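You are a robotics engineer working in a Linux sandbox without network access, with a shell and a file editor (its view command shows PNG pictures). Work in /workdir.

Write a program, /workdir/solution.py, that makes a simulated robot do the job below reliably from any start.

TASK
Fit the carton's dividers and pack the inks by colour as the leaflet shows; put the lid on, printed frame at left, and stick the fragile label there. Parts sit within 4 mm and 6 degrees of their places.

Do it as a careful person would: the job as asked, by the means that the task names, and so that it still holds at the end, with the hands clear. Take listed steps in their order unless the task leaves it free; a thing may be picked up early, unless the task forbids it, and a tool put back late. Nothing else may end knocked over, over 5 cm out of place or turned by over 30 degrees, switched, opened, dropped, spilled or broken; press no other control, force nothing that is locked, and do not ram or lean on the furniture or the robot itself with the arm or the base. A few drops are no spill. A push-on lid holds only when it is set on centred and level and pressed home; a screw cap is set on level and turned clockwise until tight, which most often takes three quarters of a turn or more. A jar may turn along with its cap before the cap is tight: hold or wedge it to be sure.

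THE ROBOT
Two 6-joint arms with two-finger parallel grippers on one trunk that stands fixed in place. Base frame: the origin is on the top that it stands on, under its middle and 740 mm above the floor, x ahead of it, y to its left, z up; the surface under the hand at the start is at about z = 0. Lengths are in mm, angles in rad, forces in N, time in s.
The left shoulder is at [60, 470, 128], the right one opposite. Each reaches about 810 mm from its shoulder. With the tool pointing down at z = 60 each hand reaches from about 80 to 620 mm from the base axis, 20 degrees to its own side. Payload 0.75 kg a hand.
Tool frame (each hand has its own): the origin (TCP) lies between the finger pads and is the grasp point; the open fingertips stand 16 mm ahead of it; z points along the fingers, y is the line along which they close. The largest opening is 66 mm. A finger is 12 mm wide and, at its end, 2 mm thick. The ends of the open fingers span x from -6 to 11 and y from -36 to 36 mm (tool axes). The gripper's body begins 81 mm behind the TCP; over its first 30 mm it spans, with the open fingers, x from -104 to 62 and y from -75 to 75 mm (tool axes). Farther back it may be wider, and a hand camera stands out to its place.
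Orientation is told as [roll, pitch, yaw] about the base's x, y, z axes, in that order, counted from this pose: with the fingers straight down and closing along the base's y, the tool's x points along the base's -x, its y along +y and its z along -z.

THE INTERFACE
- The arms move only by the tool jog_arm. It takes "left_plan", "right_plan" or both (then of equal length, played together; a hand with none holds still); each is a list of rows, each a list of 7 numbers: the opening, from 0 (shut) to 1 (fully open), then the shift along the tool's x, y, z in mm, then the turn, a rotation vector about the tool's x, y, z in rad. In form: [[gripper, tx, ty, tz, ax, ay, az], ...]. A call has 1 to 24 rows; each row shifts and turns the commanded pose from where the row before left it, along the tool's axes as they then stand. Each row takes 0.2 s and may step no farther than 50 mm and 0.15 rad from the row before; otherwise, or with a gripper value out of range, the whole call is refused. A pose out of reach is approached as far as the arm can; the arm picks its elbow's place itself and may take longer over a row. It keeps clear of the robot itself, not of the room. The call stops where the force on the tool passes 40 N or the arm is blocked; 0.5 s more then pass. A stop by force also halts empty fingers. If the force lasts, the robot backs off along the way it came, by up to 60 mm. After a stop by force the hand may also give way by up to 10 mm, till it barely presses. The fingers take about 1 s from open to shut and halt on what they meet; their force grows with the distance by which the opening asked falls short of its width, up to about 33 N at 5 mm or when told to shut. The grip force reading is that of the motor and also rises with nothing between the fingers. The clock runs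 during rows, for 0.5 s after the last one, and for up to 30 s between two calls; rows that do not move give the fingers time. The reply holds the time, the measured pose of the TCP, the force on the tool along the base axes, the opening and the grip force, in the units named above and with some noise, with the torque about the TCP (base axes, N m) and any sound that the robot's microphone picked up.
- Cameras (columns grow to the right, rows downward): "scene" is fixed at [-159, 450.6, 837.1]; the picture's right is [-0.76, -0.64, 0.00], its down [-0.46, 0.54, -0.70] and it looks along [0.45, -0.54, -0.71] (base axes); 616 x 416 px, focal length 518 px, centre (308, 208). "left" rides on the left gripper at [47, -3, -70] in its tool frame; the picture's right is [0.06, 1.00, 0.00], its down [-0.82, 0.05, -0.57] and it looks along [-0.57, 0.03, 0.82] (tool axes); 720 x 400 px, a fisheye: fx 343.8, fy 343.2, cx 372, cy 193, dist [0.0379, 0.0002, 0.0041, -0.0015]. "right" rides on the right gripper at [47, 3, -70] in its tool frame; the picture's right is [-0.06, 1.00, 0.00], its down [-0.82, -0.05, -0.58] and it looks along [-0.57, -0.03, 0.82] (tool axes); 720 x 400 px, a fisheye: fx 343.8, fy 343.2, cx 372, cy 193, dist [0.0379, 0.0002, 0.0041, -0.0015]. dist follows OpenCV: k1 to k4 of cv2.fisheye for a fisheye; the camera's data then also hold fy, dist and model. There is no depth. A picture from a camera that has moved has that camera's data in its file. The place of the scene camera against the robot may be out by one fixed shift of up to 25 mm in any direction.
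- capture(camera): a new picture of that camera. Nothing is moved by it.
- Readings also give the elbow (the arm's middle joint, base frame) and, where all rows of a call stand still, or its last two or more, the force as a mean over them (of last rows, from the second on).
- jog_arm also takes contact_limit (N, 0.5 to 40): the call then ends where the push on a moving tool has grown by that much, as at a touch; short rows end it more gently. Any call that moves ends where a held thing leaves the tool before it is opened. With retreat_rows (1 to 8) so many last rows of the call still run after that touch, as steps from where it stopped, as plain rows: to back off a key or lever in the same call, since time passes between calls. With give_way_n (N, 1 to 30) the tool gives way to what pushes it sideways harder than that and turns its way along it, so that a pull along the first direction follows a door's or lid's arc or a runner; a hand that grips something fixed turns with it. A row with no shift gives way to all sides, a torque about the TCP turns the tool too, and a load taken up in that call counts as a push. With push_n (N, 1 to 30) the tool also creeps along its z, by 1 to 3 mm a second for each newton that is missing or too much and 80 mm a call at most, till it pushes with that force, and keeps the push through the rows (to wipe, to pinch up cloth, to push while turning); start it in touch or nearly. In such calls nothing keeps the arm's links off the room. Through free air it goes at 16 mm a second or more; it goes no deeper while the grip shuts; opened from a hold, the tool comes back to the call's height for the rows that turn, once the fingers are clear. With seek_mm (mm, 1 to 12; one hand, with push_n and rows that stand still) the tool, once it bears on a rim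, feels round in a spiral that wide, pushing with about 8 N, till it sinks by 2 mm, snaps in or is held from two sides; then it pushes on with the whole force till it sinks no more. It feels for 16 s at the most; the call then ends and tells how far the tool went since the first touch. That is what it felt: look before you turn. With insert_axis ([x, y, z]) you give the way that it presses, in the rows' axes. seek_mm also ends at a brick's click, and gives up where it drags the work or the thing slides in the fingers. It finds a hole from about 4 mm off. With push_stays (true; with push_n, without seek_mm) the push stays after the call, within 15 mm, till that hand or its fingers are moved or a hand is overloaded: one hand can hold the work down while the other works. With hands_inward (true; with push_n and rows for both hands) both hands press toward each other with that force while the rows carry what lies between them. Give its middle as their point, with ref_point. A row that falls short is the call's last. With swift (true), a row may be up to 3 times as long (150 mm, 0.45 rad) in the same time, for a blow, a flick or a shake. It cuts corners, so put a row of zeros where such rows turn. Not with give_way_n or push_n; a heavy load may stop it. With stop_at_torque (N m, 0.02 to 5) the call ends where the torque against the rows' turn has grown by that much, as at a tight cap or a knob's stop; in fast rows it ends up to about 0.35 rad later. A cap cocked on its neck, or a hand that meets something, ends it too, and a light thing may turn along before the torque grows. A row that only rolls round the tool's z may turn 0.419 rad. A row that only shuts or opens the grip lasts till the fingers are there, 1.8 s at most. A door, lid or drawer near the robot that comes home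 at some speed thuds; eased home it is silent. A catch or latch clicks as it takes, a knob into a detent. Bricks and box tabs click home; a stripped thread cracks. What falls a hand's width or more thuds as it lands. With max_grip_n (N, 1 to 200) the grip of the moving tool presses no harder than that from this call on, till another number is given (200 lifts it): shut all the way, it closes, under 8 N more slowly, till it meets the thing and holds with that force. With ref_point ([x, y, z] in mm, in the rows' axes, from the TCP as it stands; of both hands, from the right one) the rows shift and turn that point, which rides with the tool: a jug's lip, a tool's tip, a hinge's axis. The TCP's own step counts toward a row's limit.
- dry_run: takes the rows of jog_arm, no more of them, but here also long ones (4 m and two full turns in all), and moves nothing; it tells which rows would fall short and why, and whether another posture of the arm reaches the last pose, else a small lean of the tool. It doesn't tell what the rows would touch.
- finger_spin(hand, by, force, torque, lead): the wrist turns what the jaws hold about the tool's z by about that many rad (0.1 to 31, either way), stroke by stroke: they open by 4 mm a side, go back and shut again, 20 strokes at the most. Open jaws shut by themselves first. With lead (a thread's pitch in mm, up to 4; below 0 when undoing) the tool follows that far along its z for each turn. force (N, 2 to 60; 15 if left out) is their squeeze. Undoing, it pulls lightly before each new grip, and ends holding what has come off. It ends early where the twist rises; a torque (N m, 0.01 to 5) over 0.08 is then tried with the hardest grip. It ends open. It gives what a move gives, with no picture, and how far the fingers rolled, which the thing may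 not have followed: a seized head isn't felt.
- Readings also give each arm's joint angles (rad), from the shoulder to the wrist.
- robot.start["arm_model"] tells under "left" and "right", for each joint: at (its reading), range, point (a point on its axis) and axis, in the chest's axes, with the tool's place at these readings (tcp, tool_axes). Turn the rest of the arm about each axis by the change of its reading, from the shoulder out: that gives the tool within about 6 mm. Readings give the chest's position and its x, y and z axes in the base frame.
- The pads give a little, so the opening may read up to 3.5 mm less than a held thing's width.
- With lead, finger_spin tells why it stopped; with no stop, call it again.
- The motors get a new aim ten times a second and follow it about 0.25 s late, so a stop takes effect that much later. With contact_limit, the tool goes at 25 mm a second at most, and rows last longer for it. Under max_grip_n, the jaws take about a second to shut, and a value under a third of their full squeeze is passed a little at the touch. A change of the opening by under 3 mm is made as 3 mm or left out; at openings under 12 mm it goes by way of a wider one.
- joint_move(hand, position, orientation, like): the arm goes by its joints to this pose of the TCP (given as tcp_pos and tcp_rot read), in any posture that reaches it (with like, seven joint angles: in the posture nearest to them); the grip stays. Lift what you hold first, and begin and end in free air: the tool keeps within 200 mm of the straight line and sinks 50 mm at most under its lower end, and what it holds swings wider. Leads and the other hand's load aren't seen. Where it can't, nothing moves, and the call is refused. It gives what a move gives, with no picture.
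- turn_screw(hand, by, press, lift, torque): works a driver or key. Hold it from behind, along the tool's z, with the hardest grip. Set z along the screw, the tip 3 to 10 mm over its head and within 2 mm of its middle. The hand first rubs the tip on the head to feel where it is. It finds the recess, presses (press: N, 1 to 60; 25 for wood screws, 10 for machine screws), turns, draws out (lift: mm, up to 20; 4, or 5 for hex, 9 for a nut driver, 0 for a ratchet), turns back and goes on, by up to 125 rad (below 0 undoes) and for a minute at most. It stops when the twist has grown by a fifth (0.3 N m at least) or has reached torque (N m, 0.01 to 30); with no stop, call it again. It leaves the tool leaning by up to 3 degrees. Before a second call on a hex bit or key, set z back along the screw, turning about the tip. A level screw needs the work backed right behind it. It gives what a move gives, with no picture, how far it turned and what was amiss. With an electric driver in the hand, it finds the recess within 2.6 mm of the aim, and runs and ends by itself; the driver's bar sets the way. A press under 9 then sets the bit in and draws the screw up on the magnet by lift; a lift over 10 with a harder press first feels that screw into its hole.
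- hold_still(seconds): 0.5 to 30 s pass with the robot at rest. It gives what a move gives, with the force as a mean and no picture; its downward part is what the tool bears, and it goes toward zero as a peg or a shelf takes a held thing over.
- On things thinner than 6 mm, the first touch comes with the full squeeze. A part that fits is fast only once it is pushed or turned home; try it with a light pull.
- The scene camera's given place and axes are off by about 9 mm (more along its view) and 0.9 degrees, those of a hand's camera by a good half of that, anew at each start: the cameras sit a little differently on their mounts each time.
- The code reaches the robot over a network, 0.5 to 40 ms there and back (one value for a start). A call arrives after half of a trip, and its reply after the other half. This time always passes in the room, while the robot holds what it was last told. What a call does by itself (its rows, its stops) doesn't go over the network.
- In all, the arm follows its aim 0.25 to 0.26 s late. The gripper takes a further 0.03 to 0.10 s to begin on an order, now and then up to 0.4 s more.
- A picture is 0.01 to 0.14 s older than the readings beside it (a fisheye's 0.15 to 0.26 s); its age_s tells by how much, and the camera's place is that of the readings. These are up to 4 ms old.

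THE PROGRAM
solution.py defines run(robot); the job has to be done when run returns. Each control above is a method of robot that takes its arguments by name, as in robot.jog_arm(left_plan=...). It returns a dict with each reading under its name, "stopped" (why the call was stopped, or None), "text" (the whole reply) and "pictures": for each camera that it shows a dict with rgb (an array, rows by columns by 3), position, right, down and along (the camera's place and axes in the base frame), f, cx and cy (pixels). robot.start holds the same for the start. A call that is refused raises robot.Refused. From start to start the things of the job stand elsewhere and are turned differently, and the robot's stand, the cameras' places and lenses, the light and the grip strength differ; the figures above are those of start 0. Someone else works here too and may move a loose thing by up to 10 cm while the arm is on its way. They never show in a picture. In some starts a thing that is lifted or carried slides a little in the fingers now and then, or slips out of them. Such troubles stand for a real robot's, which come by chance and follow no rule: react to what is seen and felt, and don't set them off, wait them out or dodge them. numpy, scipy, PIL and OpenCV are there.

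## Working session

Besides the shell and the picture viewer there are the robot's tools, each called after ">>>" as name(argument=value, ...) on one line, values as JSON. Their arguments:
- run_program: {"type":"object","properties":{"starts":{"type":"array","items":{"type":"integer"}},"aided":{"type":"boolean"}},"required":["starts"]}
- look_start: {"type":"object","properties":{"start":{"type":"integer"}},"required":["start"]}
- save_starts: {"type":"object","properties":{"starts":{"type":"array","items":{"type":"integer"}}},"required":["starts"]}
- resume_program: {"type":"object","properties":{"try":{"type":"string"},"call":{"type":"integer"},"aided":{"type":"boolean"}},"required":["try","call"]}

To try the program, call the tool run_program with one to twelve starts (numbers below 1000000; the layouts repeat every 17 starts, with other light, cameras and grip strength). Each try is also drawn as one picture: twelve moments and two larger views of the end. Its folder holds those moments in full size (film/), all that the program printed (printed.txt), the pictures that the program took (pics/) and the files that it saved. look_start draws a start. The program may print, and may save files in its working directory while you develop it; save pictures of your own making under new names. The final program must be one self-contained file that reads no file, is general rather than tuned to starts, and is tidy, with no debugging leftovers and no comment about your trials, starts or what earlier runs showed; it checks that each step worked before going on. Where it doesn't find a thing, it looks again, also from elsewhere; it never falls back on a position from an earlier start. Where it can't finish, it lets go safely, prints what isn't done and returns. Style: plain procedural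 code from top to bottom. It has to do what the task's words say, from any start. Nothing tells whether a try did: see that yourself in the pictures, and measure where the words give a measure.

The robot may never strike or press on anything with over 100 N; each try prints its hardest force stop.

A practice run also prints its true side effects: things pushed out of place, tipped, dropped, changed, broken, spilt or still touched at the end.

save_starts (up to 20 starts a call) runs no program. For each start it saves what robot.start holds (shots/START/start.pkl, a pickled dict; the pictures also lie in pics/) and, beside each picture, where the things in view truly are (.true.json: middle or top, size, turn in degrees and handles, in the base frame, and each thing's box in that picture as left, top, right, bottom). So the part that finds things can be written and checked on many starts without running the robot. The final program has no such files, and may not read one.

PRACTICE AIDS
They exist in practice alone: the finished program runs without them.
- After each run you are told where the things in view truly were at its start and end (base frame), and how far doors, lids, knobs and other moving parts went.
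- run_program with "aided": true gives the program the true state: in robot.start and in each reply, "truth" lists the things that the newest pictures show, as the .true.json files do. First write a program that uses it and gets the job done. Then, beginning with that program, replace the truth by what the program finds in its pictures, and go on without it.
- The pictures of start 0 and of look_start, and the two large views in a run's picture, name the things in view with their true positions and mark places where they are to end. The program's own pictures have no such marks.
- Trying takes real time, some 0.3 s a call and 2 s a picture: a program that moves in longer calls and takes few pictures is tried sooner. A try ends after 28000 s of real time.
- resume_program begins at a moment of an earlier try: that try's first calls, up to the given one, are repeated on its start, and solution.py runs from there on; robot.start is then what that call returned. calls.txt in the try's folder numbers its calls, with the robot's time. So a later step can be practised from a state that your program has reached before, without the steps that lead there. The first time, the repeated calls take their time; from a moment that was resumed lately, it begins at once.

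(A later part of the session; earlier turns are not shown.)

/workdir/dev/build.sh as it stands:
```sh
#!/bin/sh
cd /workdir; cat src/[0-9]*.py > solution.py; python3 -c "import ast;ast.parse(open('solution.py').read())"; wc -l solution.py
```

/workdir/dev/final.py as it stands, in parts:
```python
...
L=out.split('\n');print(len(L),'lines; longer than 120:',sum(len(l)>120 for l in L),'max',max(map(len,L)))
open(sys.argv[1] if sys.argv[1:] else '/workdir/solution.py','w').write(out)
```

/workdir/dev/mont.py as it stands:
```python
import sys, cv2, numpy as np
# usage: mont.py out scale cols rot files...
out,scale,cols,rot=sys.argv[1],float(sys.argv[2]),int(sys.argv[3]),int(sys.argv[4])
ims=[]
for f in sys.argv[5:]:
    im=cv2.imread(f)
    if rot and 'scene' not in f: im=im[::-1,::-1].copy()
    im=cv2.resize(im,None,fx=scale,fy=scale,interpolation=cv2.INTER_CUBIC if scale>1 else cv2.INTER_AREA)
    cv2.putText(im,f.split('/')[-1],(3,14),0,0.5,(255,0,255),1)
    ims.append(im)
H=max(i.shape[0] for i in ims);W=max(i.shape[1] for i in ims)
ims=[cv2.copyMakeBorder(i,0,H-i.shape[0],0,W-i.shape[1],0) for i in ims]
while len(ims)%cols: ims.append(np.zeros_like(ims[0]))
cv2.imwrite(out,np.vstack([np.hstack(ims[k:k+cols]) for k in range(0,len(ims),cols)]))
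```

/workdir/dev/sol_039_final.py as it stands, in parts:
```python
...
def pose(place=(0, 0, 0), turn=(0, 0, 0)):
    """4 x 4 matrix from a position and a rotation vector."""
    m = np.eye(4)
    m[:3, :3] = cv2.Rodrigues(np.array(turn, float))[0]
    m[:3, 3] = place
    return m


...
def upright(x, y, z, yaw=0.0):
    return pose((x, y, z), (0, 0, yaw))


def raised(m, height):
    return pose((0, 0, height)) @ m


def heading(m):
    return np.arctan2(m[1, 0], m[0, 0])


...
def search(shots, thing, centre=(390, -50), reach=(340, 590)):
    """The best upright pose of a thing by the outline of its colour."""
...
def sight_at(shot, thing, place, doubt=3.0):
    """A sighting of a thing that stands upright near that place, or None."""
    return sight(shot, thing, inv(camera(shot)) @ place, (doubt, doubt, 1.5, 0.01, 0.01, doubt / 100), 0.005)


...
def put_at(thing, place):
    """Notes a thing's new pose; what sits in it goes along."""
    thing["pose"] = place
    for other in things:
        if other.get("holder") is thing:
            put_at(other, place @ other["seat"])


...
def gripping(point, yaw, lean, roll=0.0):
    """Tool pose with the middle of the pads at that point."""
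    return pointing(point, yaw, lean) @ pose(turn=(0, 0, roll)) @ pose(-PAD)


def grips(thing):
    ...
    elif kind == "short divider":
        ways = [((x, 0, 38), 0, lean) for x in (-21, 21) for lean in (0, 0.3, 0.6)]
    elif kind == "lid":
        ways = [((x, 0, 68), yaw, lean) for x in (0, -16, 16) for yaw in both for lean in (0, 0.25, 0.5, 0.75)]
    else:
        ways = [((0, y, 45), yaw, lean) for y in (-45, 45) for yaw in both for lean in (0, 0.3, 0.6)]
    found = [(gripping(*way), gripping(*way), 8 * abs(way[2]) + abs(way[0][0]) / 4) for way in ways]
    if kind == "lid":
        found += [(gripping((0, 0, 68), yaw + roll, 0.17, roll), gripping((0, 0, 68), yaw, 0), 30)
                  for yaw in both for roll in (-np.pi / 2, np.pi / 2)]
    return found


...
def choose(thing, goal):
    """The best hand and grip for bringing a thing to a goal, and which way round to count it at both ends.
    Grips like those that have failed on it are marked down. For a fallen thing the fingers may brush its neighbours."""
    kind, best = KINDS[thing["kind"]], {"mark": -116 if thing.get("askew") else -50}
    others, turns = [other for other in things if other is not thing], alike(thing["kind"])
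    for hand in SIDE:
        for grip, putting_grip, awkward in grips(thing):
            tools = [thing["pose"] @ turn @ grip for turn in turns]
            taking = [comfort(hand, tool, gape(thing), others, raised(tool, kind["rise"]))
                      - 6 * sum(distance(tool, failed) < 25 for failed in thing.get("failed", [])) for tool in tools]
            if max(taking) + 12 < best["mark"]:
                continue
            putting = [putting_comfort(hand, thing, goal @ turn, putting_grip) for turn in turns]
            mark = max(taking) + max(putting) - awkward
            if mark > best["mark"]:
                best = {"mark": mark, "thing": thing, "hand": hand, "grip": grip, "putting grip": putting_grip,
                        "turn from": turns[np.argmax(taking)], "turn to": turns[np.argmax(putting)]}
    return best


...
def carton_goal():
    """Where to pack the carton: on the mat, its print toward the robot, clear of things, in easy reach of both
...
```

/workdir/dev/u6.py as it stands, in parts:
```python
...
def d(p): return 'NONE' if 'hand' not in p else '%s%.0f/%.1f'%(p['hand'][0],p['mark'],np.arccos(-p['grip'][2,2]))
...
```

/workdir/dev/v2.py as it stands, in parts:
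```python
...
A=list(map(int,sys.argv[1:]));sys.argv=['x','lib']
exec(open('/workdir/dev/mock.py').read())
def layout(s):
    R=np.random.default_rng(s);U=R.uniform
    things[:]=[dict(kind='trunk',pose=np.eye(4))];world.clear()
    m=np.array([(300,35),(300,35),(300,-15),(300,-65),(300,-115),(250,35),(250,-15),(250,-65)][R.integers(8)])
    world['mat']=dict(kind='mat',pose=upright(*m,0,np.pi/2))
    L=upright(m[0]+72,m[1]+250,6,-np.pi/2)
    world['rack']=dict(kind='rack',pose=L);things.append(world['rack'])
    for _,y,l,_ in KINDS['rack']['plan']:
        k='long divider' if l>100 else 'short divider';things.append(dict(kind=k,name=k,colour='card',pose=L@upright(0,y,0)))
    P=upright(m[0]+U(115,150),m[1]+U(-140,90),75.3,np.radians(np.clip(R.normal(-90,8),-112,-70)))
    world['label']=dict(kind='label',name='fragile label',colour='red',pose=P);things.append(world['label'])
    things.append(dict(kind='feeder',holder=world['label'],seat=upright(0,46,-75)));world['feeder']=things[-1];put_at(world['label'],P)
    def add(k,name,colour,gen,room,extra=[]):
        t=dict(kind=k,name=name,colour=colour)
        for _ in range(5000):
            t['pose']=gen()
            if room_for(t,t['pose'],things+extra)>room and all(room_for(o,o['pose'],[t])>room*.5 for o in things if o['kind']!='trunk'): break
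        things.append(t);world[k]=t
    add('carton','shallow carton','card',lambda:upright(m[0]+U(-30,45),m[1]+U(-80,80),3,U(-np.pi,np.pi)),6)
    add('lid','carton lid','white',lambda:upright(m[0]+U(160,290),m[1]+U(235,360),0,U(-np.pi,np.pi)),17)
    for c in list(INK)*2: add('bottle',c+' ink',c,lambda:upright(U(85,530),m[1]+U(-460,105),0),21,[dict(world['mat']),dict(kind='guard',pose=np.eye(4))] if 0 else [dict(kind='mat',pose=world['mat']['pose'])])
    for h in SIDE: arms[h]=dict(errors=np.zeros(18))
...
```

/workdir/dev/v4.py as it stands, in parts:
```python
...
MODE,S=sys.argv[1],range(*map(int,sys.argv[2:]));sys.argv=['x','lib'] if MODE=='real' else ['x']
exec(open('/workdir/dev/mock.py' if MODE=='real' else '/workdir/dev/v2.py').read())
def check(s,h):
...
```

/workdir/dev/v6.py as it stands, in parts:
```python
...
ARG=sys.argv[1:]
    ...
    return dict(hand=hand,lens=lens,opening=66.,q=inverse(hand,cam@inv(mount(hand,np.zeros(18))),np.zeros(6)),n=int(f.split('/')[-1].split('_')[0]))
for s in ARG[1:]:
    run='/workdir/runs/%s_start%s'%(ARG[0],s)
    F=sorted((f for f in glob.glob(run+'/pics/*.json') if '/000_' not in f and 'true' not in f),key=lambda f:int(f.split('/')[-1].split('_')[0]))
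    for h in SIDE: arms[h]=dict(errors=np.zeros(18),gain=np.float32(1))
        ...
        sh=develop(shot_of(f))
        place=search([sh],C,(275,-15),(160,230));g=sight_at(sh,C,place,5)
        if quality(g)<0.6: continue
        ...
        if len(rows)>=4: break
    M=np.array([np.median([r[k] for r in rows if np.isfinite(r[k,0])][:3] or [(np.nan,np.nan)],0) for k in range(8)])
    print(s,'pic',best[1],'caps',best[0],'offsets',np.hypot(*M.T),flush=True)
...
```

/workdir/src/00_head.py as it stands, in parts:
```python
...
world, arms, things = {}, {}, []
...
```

```bash
cd /workdir && for s in 92 99; do ls runs/039_start$s/pics/*.png | wc -l; grep -c capture runs/039_start$s/calls.txt; ls runs/039_start$s/pics/*.png | sed 's/.*\///' | tr '\n' ' '; echo; done; ls -la runs/039_start92/film; ls runs/038_start80/pics/*.png | wc -l
```

```text
84
81
000_left.png 000_right.png 000_scene.png 005_left.png 007_left.png 010_left.png 012_left.png 015_left.png 019_left.png 022_left.png 024_left.png 028_right.png 030_right.png 033_right.png 035_right.png 038_right.png 040_right.png 043_right.png 047_right.png 049_right.png 052_right.png 054_right.png 057_right.png 061_left.png 063_left.png 084_left.png 086_left.png 089_left.png 099_right.png 119_left.png 122_left.png 124_left.png 132_right.png 148_left.png 151_left.png 153_left.png 162_right.png 186_left.png 188_left.png 190_left.png 198_right.png 213_left.png 216_right.png 219_right.png 221_right.png 229_left.png 243_right.png 246_right.png 248_right.png 255_left.png 269_right.png 271_right.png 273_right.png 281_left.png 307_right.png 309_right.png 311_right.png 319_left.png 333_right.png 335_right.png 337_right.png 344_left.png 366_right.png 369_right.png 372_right.png 380_left.png 398_right.png 400_right.png 402_right.png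 412_left.png 425_right.png 427_right.png 429_right.png 439_left.png 456_right.png 460_left.png 462_left.png 464_left.png 473_right.png 486_left.png 488_left.png 493_right.png 502_right.png 580_left.png 
132
129
000_left.png 000_right.png 000_scene.png 005_left.png 007_left.png 010_left.png 012_left.png 015_left.png 019_left.png 021_left.png 024_left.png 028_right.png 030_right.png 033_right.png 035_right.png 038_right.png 040_right.png 043_right.png 047_right.png 049_right.png 052_right.png 054_right.png 057_right.png 061_left.png 063_left.png 083_left.png 086_left.png 088_left.png 099_right.png 119_left.png 121_left.png 124_left.png 134_right.png 154_left.png 157_left.png 159_left.png 168_right.png 184_left.png 187_left.png 189_left.png 198_right.png 214_left.png 218_right.png 220_right.png 223_right.png 231_left.png 254_right.png 256_right.png 258_right.png 265_left.png 287_right.png 291_left.png 293_left.png 295_left.png 304_right.png 321_left.png 325_right.png 328_right.png 330_right.png 339_right.png 341_right.png 343_right.png 346_right.png 349_right.png 352_right.png 354_right.png 356_right.png 359_right.png 361_right.png 363_left.png 365_left.png 367_left.png 370_left.png 372_left.png 381_right.png 399_left.png 402_left.png 405_left.png 407_left.png 409_left.png 418_right.png 431_left.png 434_right.png 437_right.png 439_right.png 448_left.png 466_right.png 468_right.png 470_right.png 477_left.png 491_right.png 493_right.png 495_right.png 499_left.png 501_left.png 503_left.png 512_right.png 525_left.png 528_right.png 530_right.png 532_right.png 542_left.png 567_right.png 569_right.png 572_right.png 574_right.png 577_right.png 579_right.png 598_right.png 601_right.png 603_right.png 611_left.png 637_right.png 640_left.png 642_left.png 644_left.png 652_left.png 654_left.png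 656_left.png 660_left.png 663_left.png 666_left.png 668_left.png 671_left.png 674_left.png 676_left.png 684_right.png 696_left.png 698_right.png 703_left.png 714_left.png 786_left.png 
total 3928
drwxr-xr-x 2 agent agent   4096 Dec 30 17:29 .
drwxr-xr-x 4 agent agent   4096 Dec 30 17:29 ..
-rw-r--r-- 1 agent agent 368525 Jan  1  1970 00_0s.png
-rw-r--r-- 1 agent agent 334367 Jan  1  1970 01_25s.png
-rw-r--r-- 1 agent agent 327054 Jan  1  1970 02_65s.png
-rw-r--r-- 1 agent agent 333186 Jan  1  1970 03_121s.png
-rw-r--r-- 1 agent agent 334284 Jan  1  1970 04_156s.png
-rw-r--r-- 1 agent agent 328427 Jan  1  1970 05_226s.png
-rw-r--r-- 1 agent agent 328030 Jan  1  1970 06_282s.png
-rw-r--r-- 1 agent agent 322432 Jan  1  1970 07_386s.png
-rw-r--r-- 1 agent agent 321677 Jan  1  1970 08_475s.png
-rw-r--r-- 1 agent agent 318790 Jan  1  1970 09_591s.png
-rw-r--r-- 1 agent agent 317639 Jan  1  1970 10_818s.png
-rw-r--r-- 1 agent agent 358599 Jan  1  1970 11_869s.png
90
```

```bash
cd /workdir && python3 - <<'EOF'
s=open('dev/v6.py').read()
s=s.replace("for s in ARG[1:]:\n","for s in ARG[1:]:\n    s,ex,ey,eyaw=map(int,s.split(','))\n")
s=s.replace("place=search([sh],C,(275,-15),(160,230));g=sight_at(sh,C,place,5)","place=upright(ex,ey,3,np.radians(eyaw));g=max((sight_at(sh,C,pose((*d,0))@place,4) for d in ((0,0),(6,0),(-6,0),(0,6),(0,-6))),key=quality)")
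s=s.replace("    M=np.array","    if not best: print(s,'nothing');continue\n    M=np.array")
open('dev/v6.py','w').write(s)
EOF
export OMP_NUM_THREADS=1 OPENBLAS_NUM_THREADS=1
timeout 500 python3 dev/v6.py 039 92,255,-20,-91 93,271,-25,-92 94,272,-23,-90 95,281,-25,-91 96,282,32,-91 97,275,-28,-90 > /tmp/a.txt 2>&1 & timeout 500 python3 dev/v6.py 039 98,281,-48,-91 99,279,74,-93 100,277,49,-91 101,260,28,-90 102,273,41,-94 103,288,-28,-90 > /tmp/b.txt 2>&1; wait; cat /tmp/a.txt /tmp/b.txt
```

```text
92 pic 460 caps 8 offsets [0.2 1.1 0.9 1.2 1.8 1.9 0.7 0.8]
93 pic 478 caps 8 offsets [1.2 0.9 1.4 2.  2.1 1.1 0.8 0.6]
94 pic 496 caps 8 offsets [2.2 1.5 1.3 1.6 2.4 1.  1.9 2.4]
95 pic 442 caps 8 offsets [1.5 1.9 2.6 1.1 1.1 1.7 1.2 1.7]
96 pic 546 caps 8 offsets [1.5 2.2 1.7 0.6 0.1 1.1 1.6 1.9]
97 pic 596 caps 8 offsets [0.8 3.8 2.1 2.1 0.5 2.6 1.3 0.4]
98 pic 494 caps 8 offsets [0.6 1.9 0.6 1.1 2.8 2.7 2.3 1.7]
99 pic 640 caps 8 offsets [1.7 0.2 1.6 1.1 1.1 2.  1.3 1.4]
100 pic 496 caps 8 offsets [0.2 1.1 3.2 1.1 0.5 3.2 1.  1.6]
101 pic 505 caps 7 offsets [2.  1.6 0.3 1.2 1.7 1.9 2.1 1.2]
102 pic 514 caps 8 offsets [1.3 1.7 0.6 1.5 0.9 0.9 1.2 2.5]
103 pic 462 caps 8 offsets [1.  0.5 1.5 1.9 0.6 1.  1.9 1.1]
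```

```bash
cd /workdir && python3 - <<'EOF'
import cv2,numpy as np
I=[cv2.imread('/tmp/top_%d.png'%s) for s in range(92,104)]
cv2.imwrite('/workdir/view/tops.png',np.vstack([np.hstack(I[k:k+3]) for k in range(0,12,3)]))
EOF
for s in $(seq 92 103); do echo -n "$s: "; grep -c capture runs/039_start$s/calls.txt; done | tr '\n' ' '; for s in 94 96 97 98; do echo; echo $s; ls runs/039_start$s/pics/*.png | sed 's/.*\///;s/.png//;s/_left/L/;s/_right/R/' | tail -n +24 | tr '\n' ' '; done
```

```text
92: 81 93: 86 94: 90 95: 83 96: 98 97: 126 98: 88 99: 129 100: 83 101: 87 102: 88 103: 82 
94
062R 064R 083R 087L 090L 092L 101R 121L 124L 126L 136R 152L 154L 156L 165R 189L 191L 193L 201R 216L 220R 222R 224R 233L 247R 249R 251R 258L 272R 274R 276R 284L 298R 300R 302R 310L 324R 326R 331R 333R 335R 343L 361R 363R 365R 375L 397R 399R 401R 411L 424R 426R 428R 439L 462R 464R 467R 471L 473L 475L 483R 496L 499L 501L 508R 519L 521L 527R 535R 611L 
96
062R 064R 074R 076R 079R 097R 101L 103L 106L 116R 145L 147L 149L 160R 179L 181L 183L 192R 209L 211L 213L 222R 238L 241R 245L 247L 250R 252R 255R 263L 277R 279R 281R 283R 291L 313R 315R 317R 325L 338R 340R 344R 346R 354L 372R 374R 376R 379L 381L 383L 392R 405L 409R 411R 413R 421L 443R 445R 447R 454L 468R 470R 472R 480L 510R 513R 515R 524L 546R 549L 552L 554L 564R 575L 577R 582L 592L 673L 
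97
061R 063R 082R 086L 089L 091L 102R 122L 125L 128L 138R 158L 160L 162L 171R 186L 188L 190L 198R 213L 215L 218R 221R 223R 231L 245R 247R 250R 257L 275R 277R 282R 284R 286R 294L 308R 310R 312R 321R 323R 325R 328R 330R 334R 337L 340R 342R 344R 353L 367R 369R 371R 373R 383L 396R 398R 403R 405R 407R 415R 417R 419R 422R 425R 428R 430R 432R 435R 437R 441R 445L 447L 450R 452R 454R 463L 476R 478R 480R 490L 503R 507L 509L 511L 519R 532L 534R 536R 539R 542R 544R 563R 567R 569R 571R 580L 593R 596L 598L 600L 610R 621L 623L 628R 636R 714L 
98
061R 063R 083R 087L 090L 092L 101R 121L 125R 127R 129R 139L 158R 163L 165L 167L 176R 191L 194L 196L 203R 218L 222R 224R 226R 235L 248R 251R 253R 260L 278R 280R 282R 290L 322R 325R 327R 337L 367R 369R 371R 379L 396R 399R 401R 403R 412L 434R 436R 438R 448L 461R 464R 466R 475L 494R 497L 499L 501L 518L 520L 522L 531R 547L 549R 553L 564L 637L 
```

View /workdir/view/tops.png

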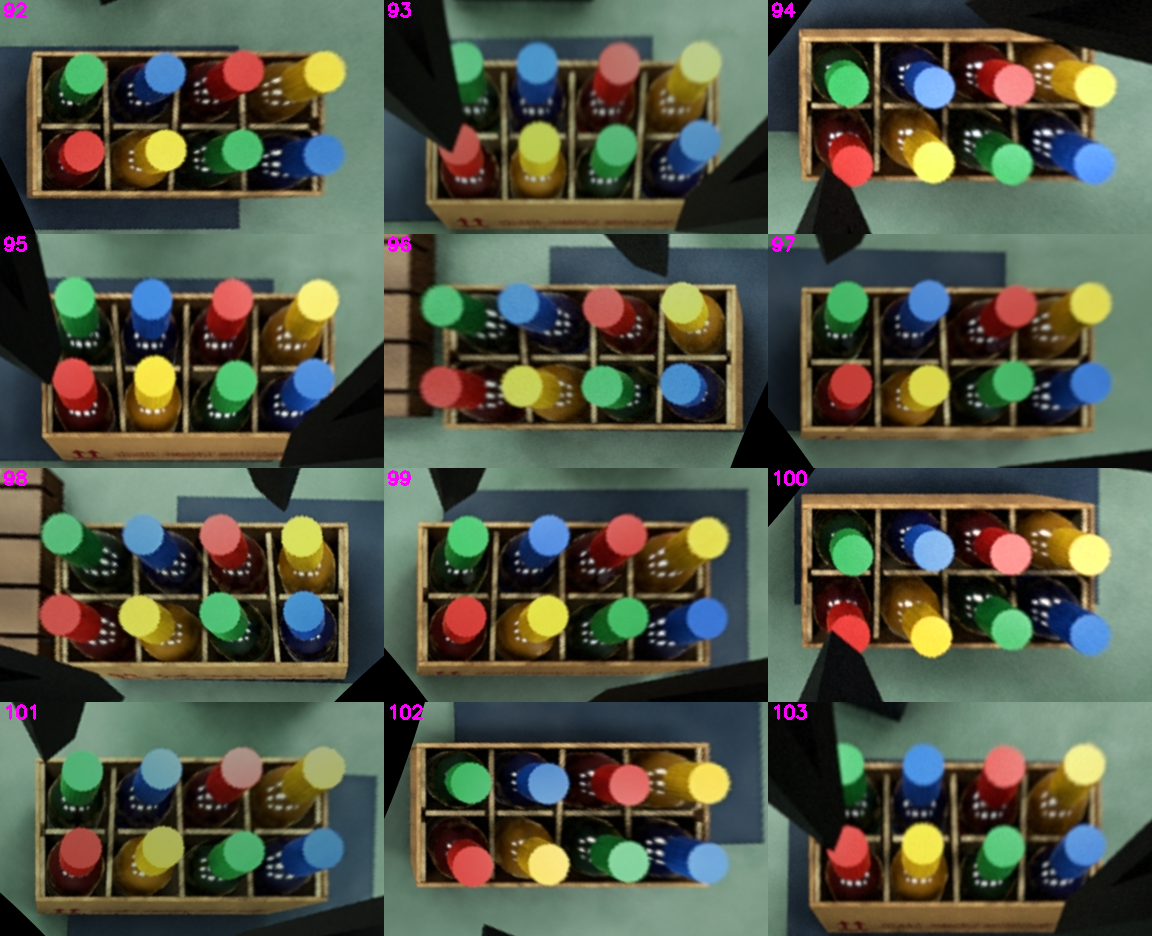

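```bash
cd /workdir && P=runs/039_start99/pics; python3 dev/mont.py view/m99.png 0.36 5 1 $(for n in 330 339 341 346 349 356 361 363 365 372 381 399 402 407 418 542 567 569 574 579 598 644 652 654 656 660 668 676 684 696; do ls $P/${n}_*.png; done); P=runs/039_start97/pics; python3 dev/mont.py view/m97.png 0.36 5 1 $(for n in 312 321 323 328 330 334 340 342 344 353 367 398 403 407 415 417 422 428 432 441 450 511 519 532 534 536 542 544 563 569; do ls $P/${n}_*.png; done)
```

```text
(no output)
```

View /workdir/view/m99.png

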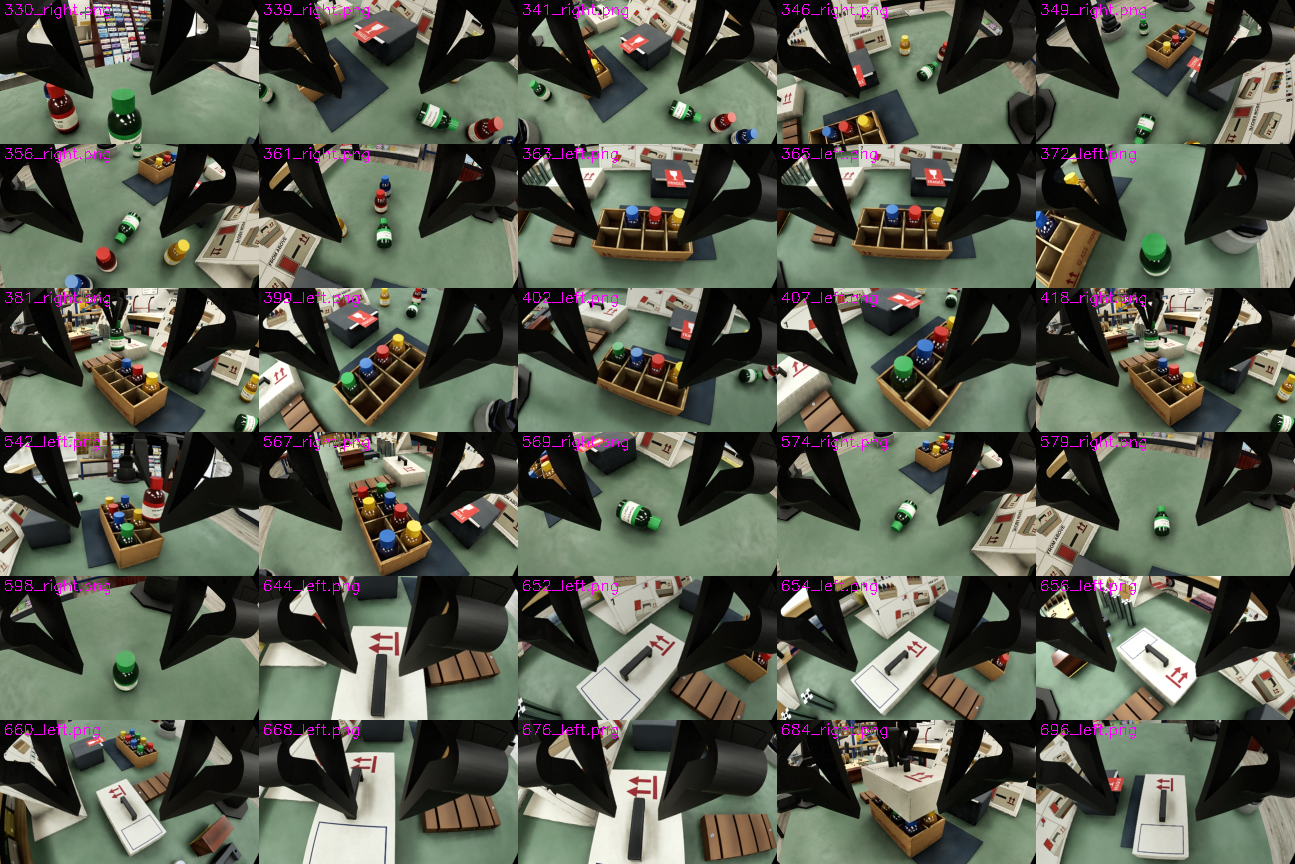

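View /workdir/view/m97.png

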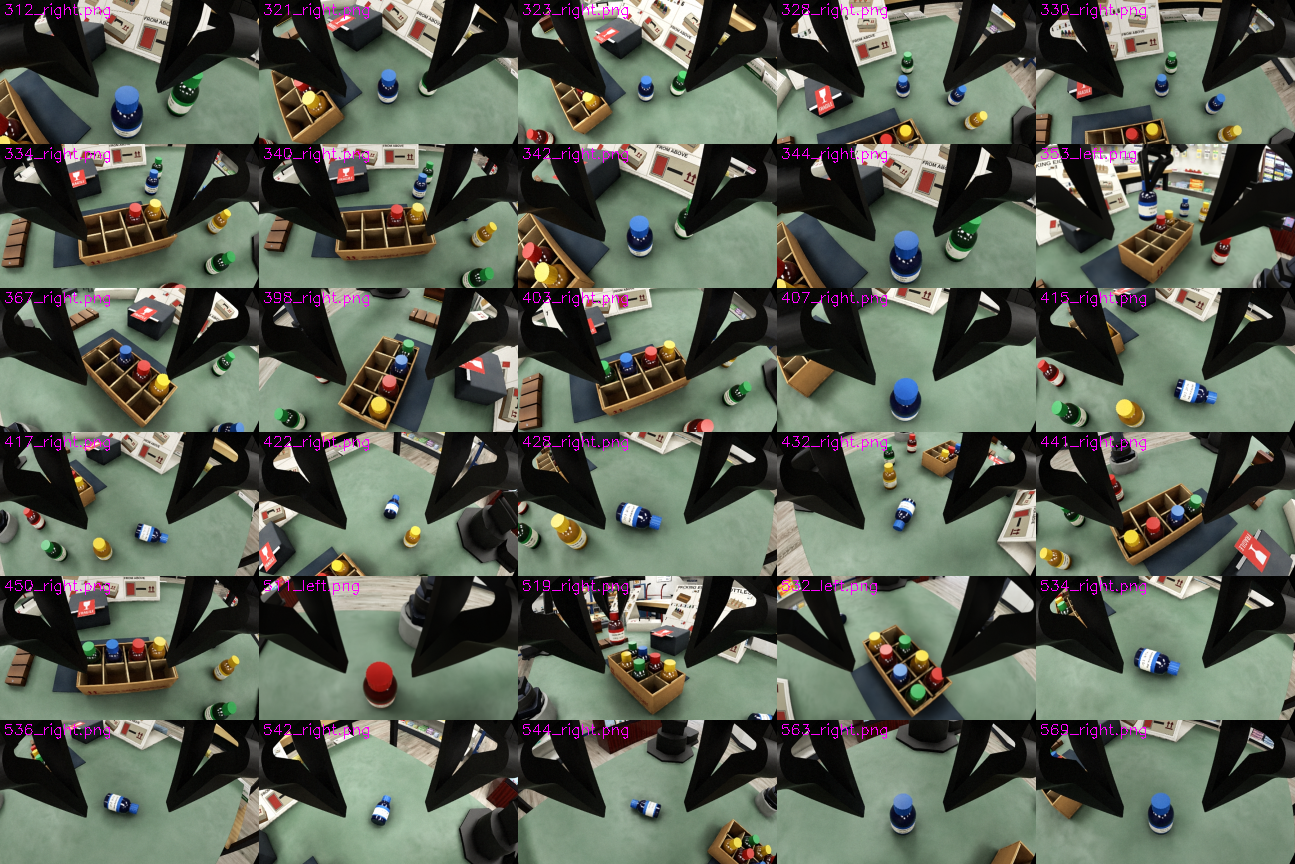

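```bash
cd /workdir && for s in 93 95 100 101 102 103; do echo -n "$s: "; ls runs/039_start$s/pics/*.png | sed 's/.*\///;s/.png//;s/_left/L/;s/_right/R/' | tail -n +24 | tr '\n' ' '; echo; done; P=runs/039_start96/pics; python3 dev/mont.py view/m96.png 0.36 5 1 $(for n in 062 064 074 076 079 097 222 238 241 245 247 250 277 279 283 338 340 344 372 374 376 379 381 383 392; do ls $P/${n}_*.png; done); python3 - <<'EOF'
import numpy as np
E={92:((255,-20,-91),(256,-21,-91),(258,47,-90)),93:((271,-25,-92),(271,-27,-92),(273,39,-91)),94:((272,-23,-90),(273,-24,-90),(274,42,-89)),95:((281,-25,-91),(282,-26,-91),(282,40,-90)),96:((282,32,-91),(283,31,-91),(286,98,-91)),97:((275,-28,-90),(275,-29,-90),(275,36,-90)),98:((281,-48,-91),(281,-50,-91),(281,17,-91)),99:((279,74,-93),(279,73,-93),(281,139,-94)),100:((277,49,-91),(277,48,-91),(278,114,-92)),101:((260,28,-90),(260,27,-90),(260,94,-90)),102:((273,41,-94),(274,40,-94),(277,107,-95)),103:((288,-28,-90),(289,-29,-90),(288,35,-89))}
for s,(c,l,b) in E.items():
    a=np.radians(l[2]);f=np.array(l[:2])-66.2*np.array([np.cos(a),np.sin(a)])
    print(s,'lid %.1f'%np.hypot(*np.subtract(c,l)[:2]),'label %.1f mm %d deg'%(np.hypot(*(f-b[:2])),b[2]-l[2]),end=' | ')
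EOF
```

```text
93: 061L 063L 082L 084L 087L 096R 116L 118L 121L 131R 151L 154L 156L 165R 184L 187L 189L 196R 211L 215R 217R 219R 228L 246R 248R 250R 252R 260L 273R 275R 278R 285L 299R 302L 304L 306L 315R 328L 331L 334R 336R 338R 347L 373R 375R 377R 387L 400R 402R 404R 406R 416L 438R 440R 442R 452L 475R 478L 480L 482L 490R 502L 504L 509R 517R 593L 
95: 061R 063R 082R 086L 089L 091L 101R 121L 123L 125L 136R 151L 153L 155L 164R 180L 182L 184L 192R 207L 210R 213R 215R 224L 237R 240R 242R 249L 263R 265R 267R 275L 293R 295R 297R 299R 307L 320R 322R 324R 332L 345R 348R 350R 358L 376R 378R 380R 389L 402R 404R 406R 416L 439R 442L 444L 447L 455R 466L 468L 474R 482R 559L 
100: 061L 063L 082L 085L 087L 097R 117L 119L 121L 132R 147L 149L 151L 161R 177L 179L 181L 191R 207L 211R 213R 216R 225L 261R 263R 265R 272L 294R 297R 299R 306L 328R 331L 334L 336L 344R 362L 365R 367R 369R 378L 391R 393R 396R 403L 425R 427R 429R 436L 462R 465L 467L 470L 478R 496L 498L 500L 507R 518L 522R 527L 536L 612L 
101: 061L 063L 083L 086L 088L 098R 118L 120L 122L 130R 147L 149L 151L 160R 177L 179L 181L 190R 207L 210R 213R 215R 223L 250R 252R 254R 262L 288R 291R 293R 300L 314R 317R 319R 328L 341R 343R 345R 353L 371R 373R 375R 383L 405R 409L 411L 413L 421R 435L 438L 441L 443L 445L 454R 475L 477L 479L 488R 505L 507L 509L 517R 528L 531R 537L 546L 622L 
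102: 061L 063L 082L 085L 087L 097R 121L 123L 126L 134R 150L 153L 155L 164R 185L 187L 189L 198R 219L 222R 224R 227R 235L 262R 264R 266R 268R 270R 278L 300R 302R 304R 312L 319L 333R 335R 337R 345L 358R 361R 364R 372L 390R 392R 394R 401L 419R 421R 423R 431L 452R 454R 457R 464L 477R 481R 483R 493L 511R 514L 516L 518L 527R 539L 541R 547L 559L 633L 
103: 062R 064R 085R 089L 091L 093L 103R 131L 134L 136L 146R 162L 164L 166L 175R 190L 193L 195L 202R 222L 225R 227R 229R 238L 252R 254R 256R 264L 286R 288R 290R 298L 311R 314R 316R 323L 349R 351R 354R 361L 374R 377R 380R 388L 402R 404R 406R 416L 429R 432R 434R 444L 459R 462L 464L 466L 476R 491L 493L 499R 508R 582L 
92 lid 1.4 label 2.0 mm 1 deg | 93 lid 2.0 label 0.3 mm 1 deg | 94 lid 1.4 label 1.0 mm 1 deg | 95 lid 1.4 label 1.2 mm 1 deg | 96 lid 1.4 label 2.0 mm 0 deg | 97 lid 1.0 label 1.2 mm 0 deg | 98 lid 2.0 label 1.4 mm 0 deg | 99 lid 1.0 label 1.5 mm -1 deg | 100 lid 1.0 label 0.2 mm -1 deg | 101 lid 1.0 label 0.8 mm 0 deg | 102 lid 1.4 label 1.9 mm -1 deg | 103 lid 1.4 label 2.4 mm 1 deg | 
```

View /workdir/view/m96.png

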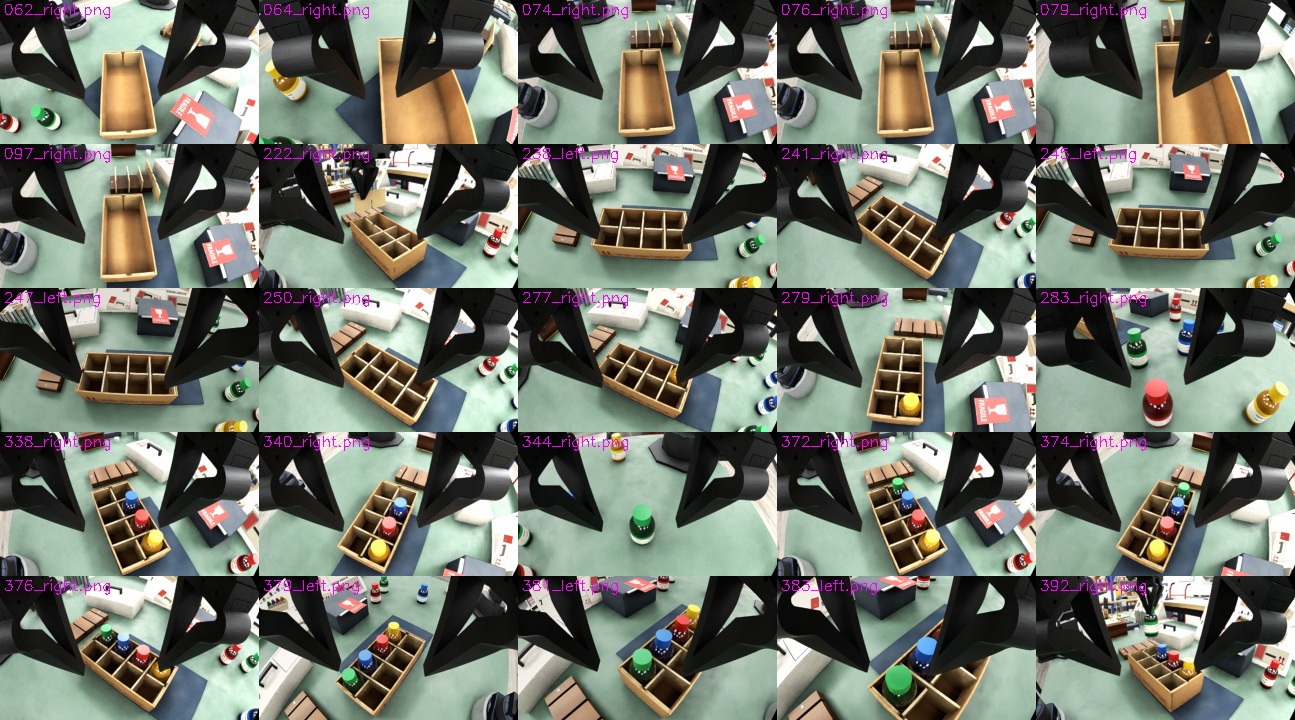

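```bash
cd /workdir; cat > dev/v7.py <<'EOF'
import sys
MODE,S=sys.argv[1],range(*map(int,sys.argv[2:]));sys.argv=['x','lib'] if MODE=='real' else ['x']
exec(open('/workdir/dev/mock.py' if MODE=='real' else '/workdir/dev/v2.py').read())
full=grips
for s in S:
    layout(s);g=carton_goal();put_at(world['carton'],g);things[:]=[t for t in things if t['kind'] not in('bottle','long divider','short divider')]
    p=choose(world['lid'],raised(g,34))
    if 'hand' in p and not np.allclose(p['grip'],p['putting grip']):
        grips=lambda t:full(t)[:-4] if t['kind']=='lid' else full(t)
        q=choose(world['lid'],raised(g,34));grips=full
        print(s,'side',d(p),'else',d(q),world['lid']['pose'][:2,3].round(),np.degrees(heading(world['lid']['pose'])).round(),flush=True)
    elif MODE=='real' or 'hand' not in p: print(s,d(p),end='; ',flush=True)
EOF
export OMP_NUM_THREADS=1 OPENBLAS_NUM_THREADS=1
timeout 500 python3 dev/v7.py real 0 17 > /tmp/a.txt 2>&1 & timeout 500 python3 dev/v7.py rand 300 360 > /tmp/b.txt 2>&1; wait; cat /tmp/a.txt; echo; echo; cat /tmp/b.txt
```

```text
0 l14/0.3; 1 l21/0.3; 2 l16/0.3; 3 l18/0.3; 4 l21/0.3; 5 NONE; 6 l24/0.0; 7 l21/0.3; 8 l21/0.3; 9 l19/0.3; 10 l21/0.3; 11 l23/0.0; 12 l11/0.0; 13 side l-31/0.2 else NONE [569. 191.] -165.0
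14 l23/0.0; 15 l24/0.0; 16 l24/0.0; 

338 side l-33/0.2 else NONE [585. 156.] 54.0
351 NONE; 
```

```bash
cd /workdir; sh dev/build.sh && python3 - <<'EOF'
s=open('/workdir/solution.py').read()
a='gripping((0, 0, 68), yaw, 0), 30)'
assert s.count(a)==1
open('/workdir/solution.py','w').write(s.replace(a,'gripping((0, 0, 68), yaw, 0), -15)'))
EOF
python3 -c "import ast;ast.parse(open('/workdir/solution.py').read())"
```

```text
1734 solution.py
```

>>> run_program(starts=[81,90,87,88], aided=true)

```text
start 81: the program ran to its end; ended at 944 s after 601 calls; force stops 0; side effects: none; picture: runs/040_start81/film.png
truly, at the start (base frame, mm): shallow carton middle [343.0, -127.0, 31.0], turned 92.0 degrees; long divider middle [372.0, 135.0, 29.0], turned -90.0 degrees; short divider middle [334.0, 135.0, 29.0], turned -90.0 degrees; short divider middle [296.0, 135.0, 29.0], turned -90.0 degrees; short divider middle [258.0, 135.0, 29.0], turned -90.0 degrees; red ink bottle middle [258.0, -385.0, 39.0], turned 129.0 degrees; yellow ink bottle middle [174.0, -323.0, 39.0], turned 137.0 degrees; green ink bottle middle [102.0, -345.0, 39.0], turned 96.0 degrees; blue ink bottle middle [362.0, -389.0, 39.0], turned -156.0 degrees; green ink bottle middle [251.0, -552.0, 39.0], turned -77.0 degrees; blue ink bottle middle [481.0, -381.0, 39.0], turned -168.0 degrees; red ink bottle middle [450.0, -120.0, 39.0], turned 35.0 degrees; yellow ink bottle middle [157.0, -96.0, 39.0], turned 80.0 degrees; carton lid middle [569.0, 191.0, 38.0], turned -165.0 degrees; fragile label middle [443.0, -251.0, 75.0], turned -87.0 degrees; foam corner middle [415.0, 463.0, 15.0], turned -90.0 degrees
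truly, at the end (base frame, mm): shallow carton middle [278.0, -45.0, 30.0], turned -92.0 degrees; carton lid middle [279.0, -46.0, 74.0], turned -92.0 degrees; fragile label middle [281.0, 22.0, 88.0], turned -92.0 degrees; desk clock middle [295.0, 372.0, 38.0], turned -180.0 degrees; drying capsule middle [415.0, 375.0, 12.0], turned -90.0 degrees; corner post middle [515.0, 438.0, 50.0], turned -90.0 degrees; corner post middle [515.0, 372.0, 50.0], turned -90.0 degrees; label feeder middle [489.0, -249.0, 38.0], turned -87.0 degrees

start 90: the program ran to its end; ended at 937 s after 601 calls; force stops 0; side effects: none; picture: runs/040_start90/film.png
truly, at the start (base frame, mm): shallow carton middle [285.0, -36.0, 31.0], turned -94.0 degrees; long divider middle [372.0, 135.0, 29.0], turned -90.0 degrees; short divider middle [334.0, 135.0, 29.0], turned -90.0 degrees; short divider middle [296.0, 135.0, 29.0], turned -90.0 degrees; short divider middle [258.0, 135.0, 29.0], turned -90.0 degrees; red ink bottle middle [320.0, -397.0, 39.0], turned 129.0 degrees; yellow ink bottle middle [228.0, -474.0, 39.0], turned -99.0 degrees; green ink bottle middle [173.0, -291.0, 39.0], turned 1.0 degrees; blue ink bottle middle [152.0, -125.0, 39.0], turned -22.0 degrees; green ink bottle middle [392.0, -420.0, 39.0], turned -50.0 degrees; blue ink bottle middle [474.0, -439.0, 39.0], turned 38.0 degrees; red ink bottle middle [470.0, -537.0, 39.0], turned 118.0 degrees; yellow ink bottle middle [436.0, -196.0, 39.0], turned 171.0 degrees; carton lid middle [543.0, 135.0, 38.0], turned 158.0 degrees; fragile label middle [428.0, -74.0, 75.0], turned -89.0 degrees; corner post middle [515.0, 438.0, 50.0], turned -90.0 degrees
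truly, at the end (base frame, mm): shallow carton middle [271.0, -120.0, 30.0], turned -90.0 degrees; carton lid middle [272.0, -121.0, 74.0], turned -90.0 degrees; fragile label middle [272.0, -56.0, 88.0], turned -88.0 degrees; desk clock middle [295.0, 372.0, 38.0], turned -180.0 degrees; foam corner middle [285.0, 463.0, 15.0], turned -90.0 degrees; foam corner middle [415.0, 463.0, 15.0], turned -90.0 degrees; drying capsule middle [415.0, 375.0, 12.0], turned -90.0 degrees; corner post middle [515.0, 438.0, 50.0], turned -90.0 degrees; corner post middle [515.0, 372.0, 50.0], turned -90.0 degrees; corner post middle [515.0, 504.0, 50.0], turned -90.0 degrees; corner post middle [515.0, 570.0, 50.0], turned -90.0 degrees

start 87: the program ran to its end; ended at 1030 s after 817 calls; force stops 0; side effects: none; picture: runs/040_start87/film.png
truly, at the start (base frame, mm): shallow carton middle [307.0, -188.0, 31.0], turned -166.0 degrees; long divider middle [372.0, 135.0, 29.0], turned -90.0 degrees; short divider middle [334.0, 135.0, 29.0], turned -90.0 degrees; short divider middle [296.0, 135.0, 29.0], turned -90.0 degrees; short divider middle [258.0, 135.0, 29.0], turned -90.0 degrees; red ink bottle middle [287.0, -421.0, 39.0], turned -151.0 degrees; yellow ink bottle middle [245.0, -500.0, 39.0], turned -158.0 degrees; green ink bottle middle [358.0, -421.0, 39.0], turned -98.0 degrees; blue ink bottle middle [506.0, -436.0, 39.0], turned 61.0 degrees; green ink bottle middle [507.0, -238.0, 39.0], turned 24.0 degrees; blue ink bottle middle [324.0, -343.0, 39.0], turned 92.0 degrees; red ink bottle middle [129.0, -315.0, 39.0], turned -104.0 degrees; yellow ink bottle middle [148.0, -130.0, 39.0], turned 62.0 degrees; carton lid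 middle [586.0, 238.0, 38.0], turned -29.0 degrees; fragile label middle [448.0, -122.0, 75.0], turned -89.0 degrees; foam corner middle [415.0, 463.0, 15.0], turned -90.0 degrees
truly, at the end (base frame, mm): shallow carton middle [308.0, -34.0, 31.0], turned -79.0 degrees; long divider middle [327.0, -30.0, 27.0], turned -78.0 degrees; short divider middle [316.0, 156.0, 31.0], turned -90.0 degrees; short divider middle [295.0, 135.0, 29.0], turned -90.0 degrees; short divider middle [258.0, 135.0, 29.0], turned -90.0 degrees; red ink bottle middle [287.0, -421.0, 39.0], turned -151.0 degrees; yellow ink bottle middle [245.0, -500.0, 39.0], turned -158.0 degrees; green ink bottle middle [358.0, -421.0, 39.0], turned -98.0 degrees; blue ink bottle middle [506.0, -436.0, 39.0], turned 61.0 degrees; green ink bottle middle [507.0, -238.0, 39.0], turned 24.0 degrees; blue ink bottle middle [324.0, -343.0, 39.0], turned 92.0 degrees; red ink bottle middle [129.0, -315.0, 39.0], turned -104.0 degrees; yellow ink bottle middle [148.0, -130.0, 39.0], turned 62.0 degrees; carton lid middle [586.0, 238.0, 38.0], turned -29.0 degrees; fragile label middle [448.0, -122.0, 75.0], turned -89.0 degrees; desk clock middle [295.0, 372.0, 38.0], turned -180.0 degrees
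Not done: dividers, inks, lid, label - lost sight of the short divider

start 88: the program ran to its end; ended at 943 s after 614 calls; force stops 0; side effects: none; picture: runs/040_start88/film.png
truly, at the start (base frame, mm): shallow carton middle [293.0, -61.0, 31.0], turned -90.0 degrees; long divider middle [372.0, 185.0, 29.0], turned -90.0 degrees; short divider middle [334.0, 185.0, 29.0], turned -90.0 degrees; short divider middle [296.0, 185.0, 29.0], turned -90.0 degrees; short divider middle [258.0, 185.0, 29.0], turned -90.0 degrees; red ink bottle middle [491.0, -440.0, 39.0], turned 173.0 degrees; yellow ink bottle middle [263.0, -238.0, 39.0], turned -87.0 degrees; green ink bottle middle [133.0, 11.0, 39.0], turned 43.0 degrees; blue ink bottle middle [497.0, -251.0, 39.0], turned -14.0 degrees; green ink bottle middle [431.0, 12.0, 39.0], turned 167.0 degrees; blue ink bottle middle [127.0, -90.0, 39.0], turned 119.0 degrees; red ink bottle middle [270.0, -521.0, 39.0], turned -148.0 degrees; yellow ink bottle middle [333.0, -339.0, 39.0], turned -23.0 degrees; carton lid middle [555.0, 230.0, 38.0], turned -98.0 degrees; fragile label middle [444.0, -133.0, 75.0], turned -82.0 degrees; label feeder middle [489.0, -127.0, 38.0], turned -82.0 degrees
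truly, at the end (base frame, mm): shallow carton middle [275.0, -12.0, 30.0], turned -92.0 degrees; carton lid middle [275.0, -13.0, 74.0], turned -92.0 degrees; fragile label middle [278.0, 54.0, 88.0], turned -92.0 degrees; desk clock middle [295.0, 422.0, 38.0], turned -180.0 degrees; drying capsule middle [415.0, 425.0, 12.0], turned -90.0 degrees; corner post middle [515.0, 422.0, 50.0], turned -90.0 degrees; corner post middle [515.0, 488.0, 50.0], turned -90.0 degrees
```

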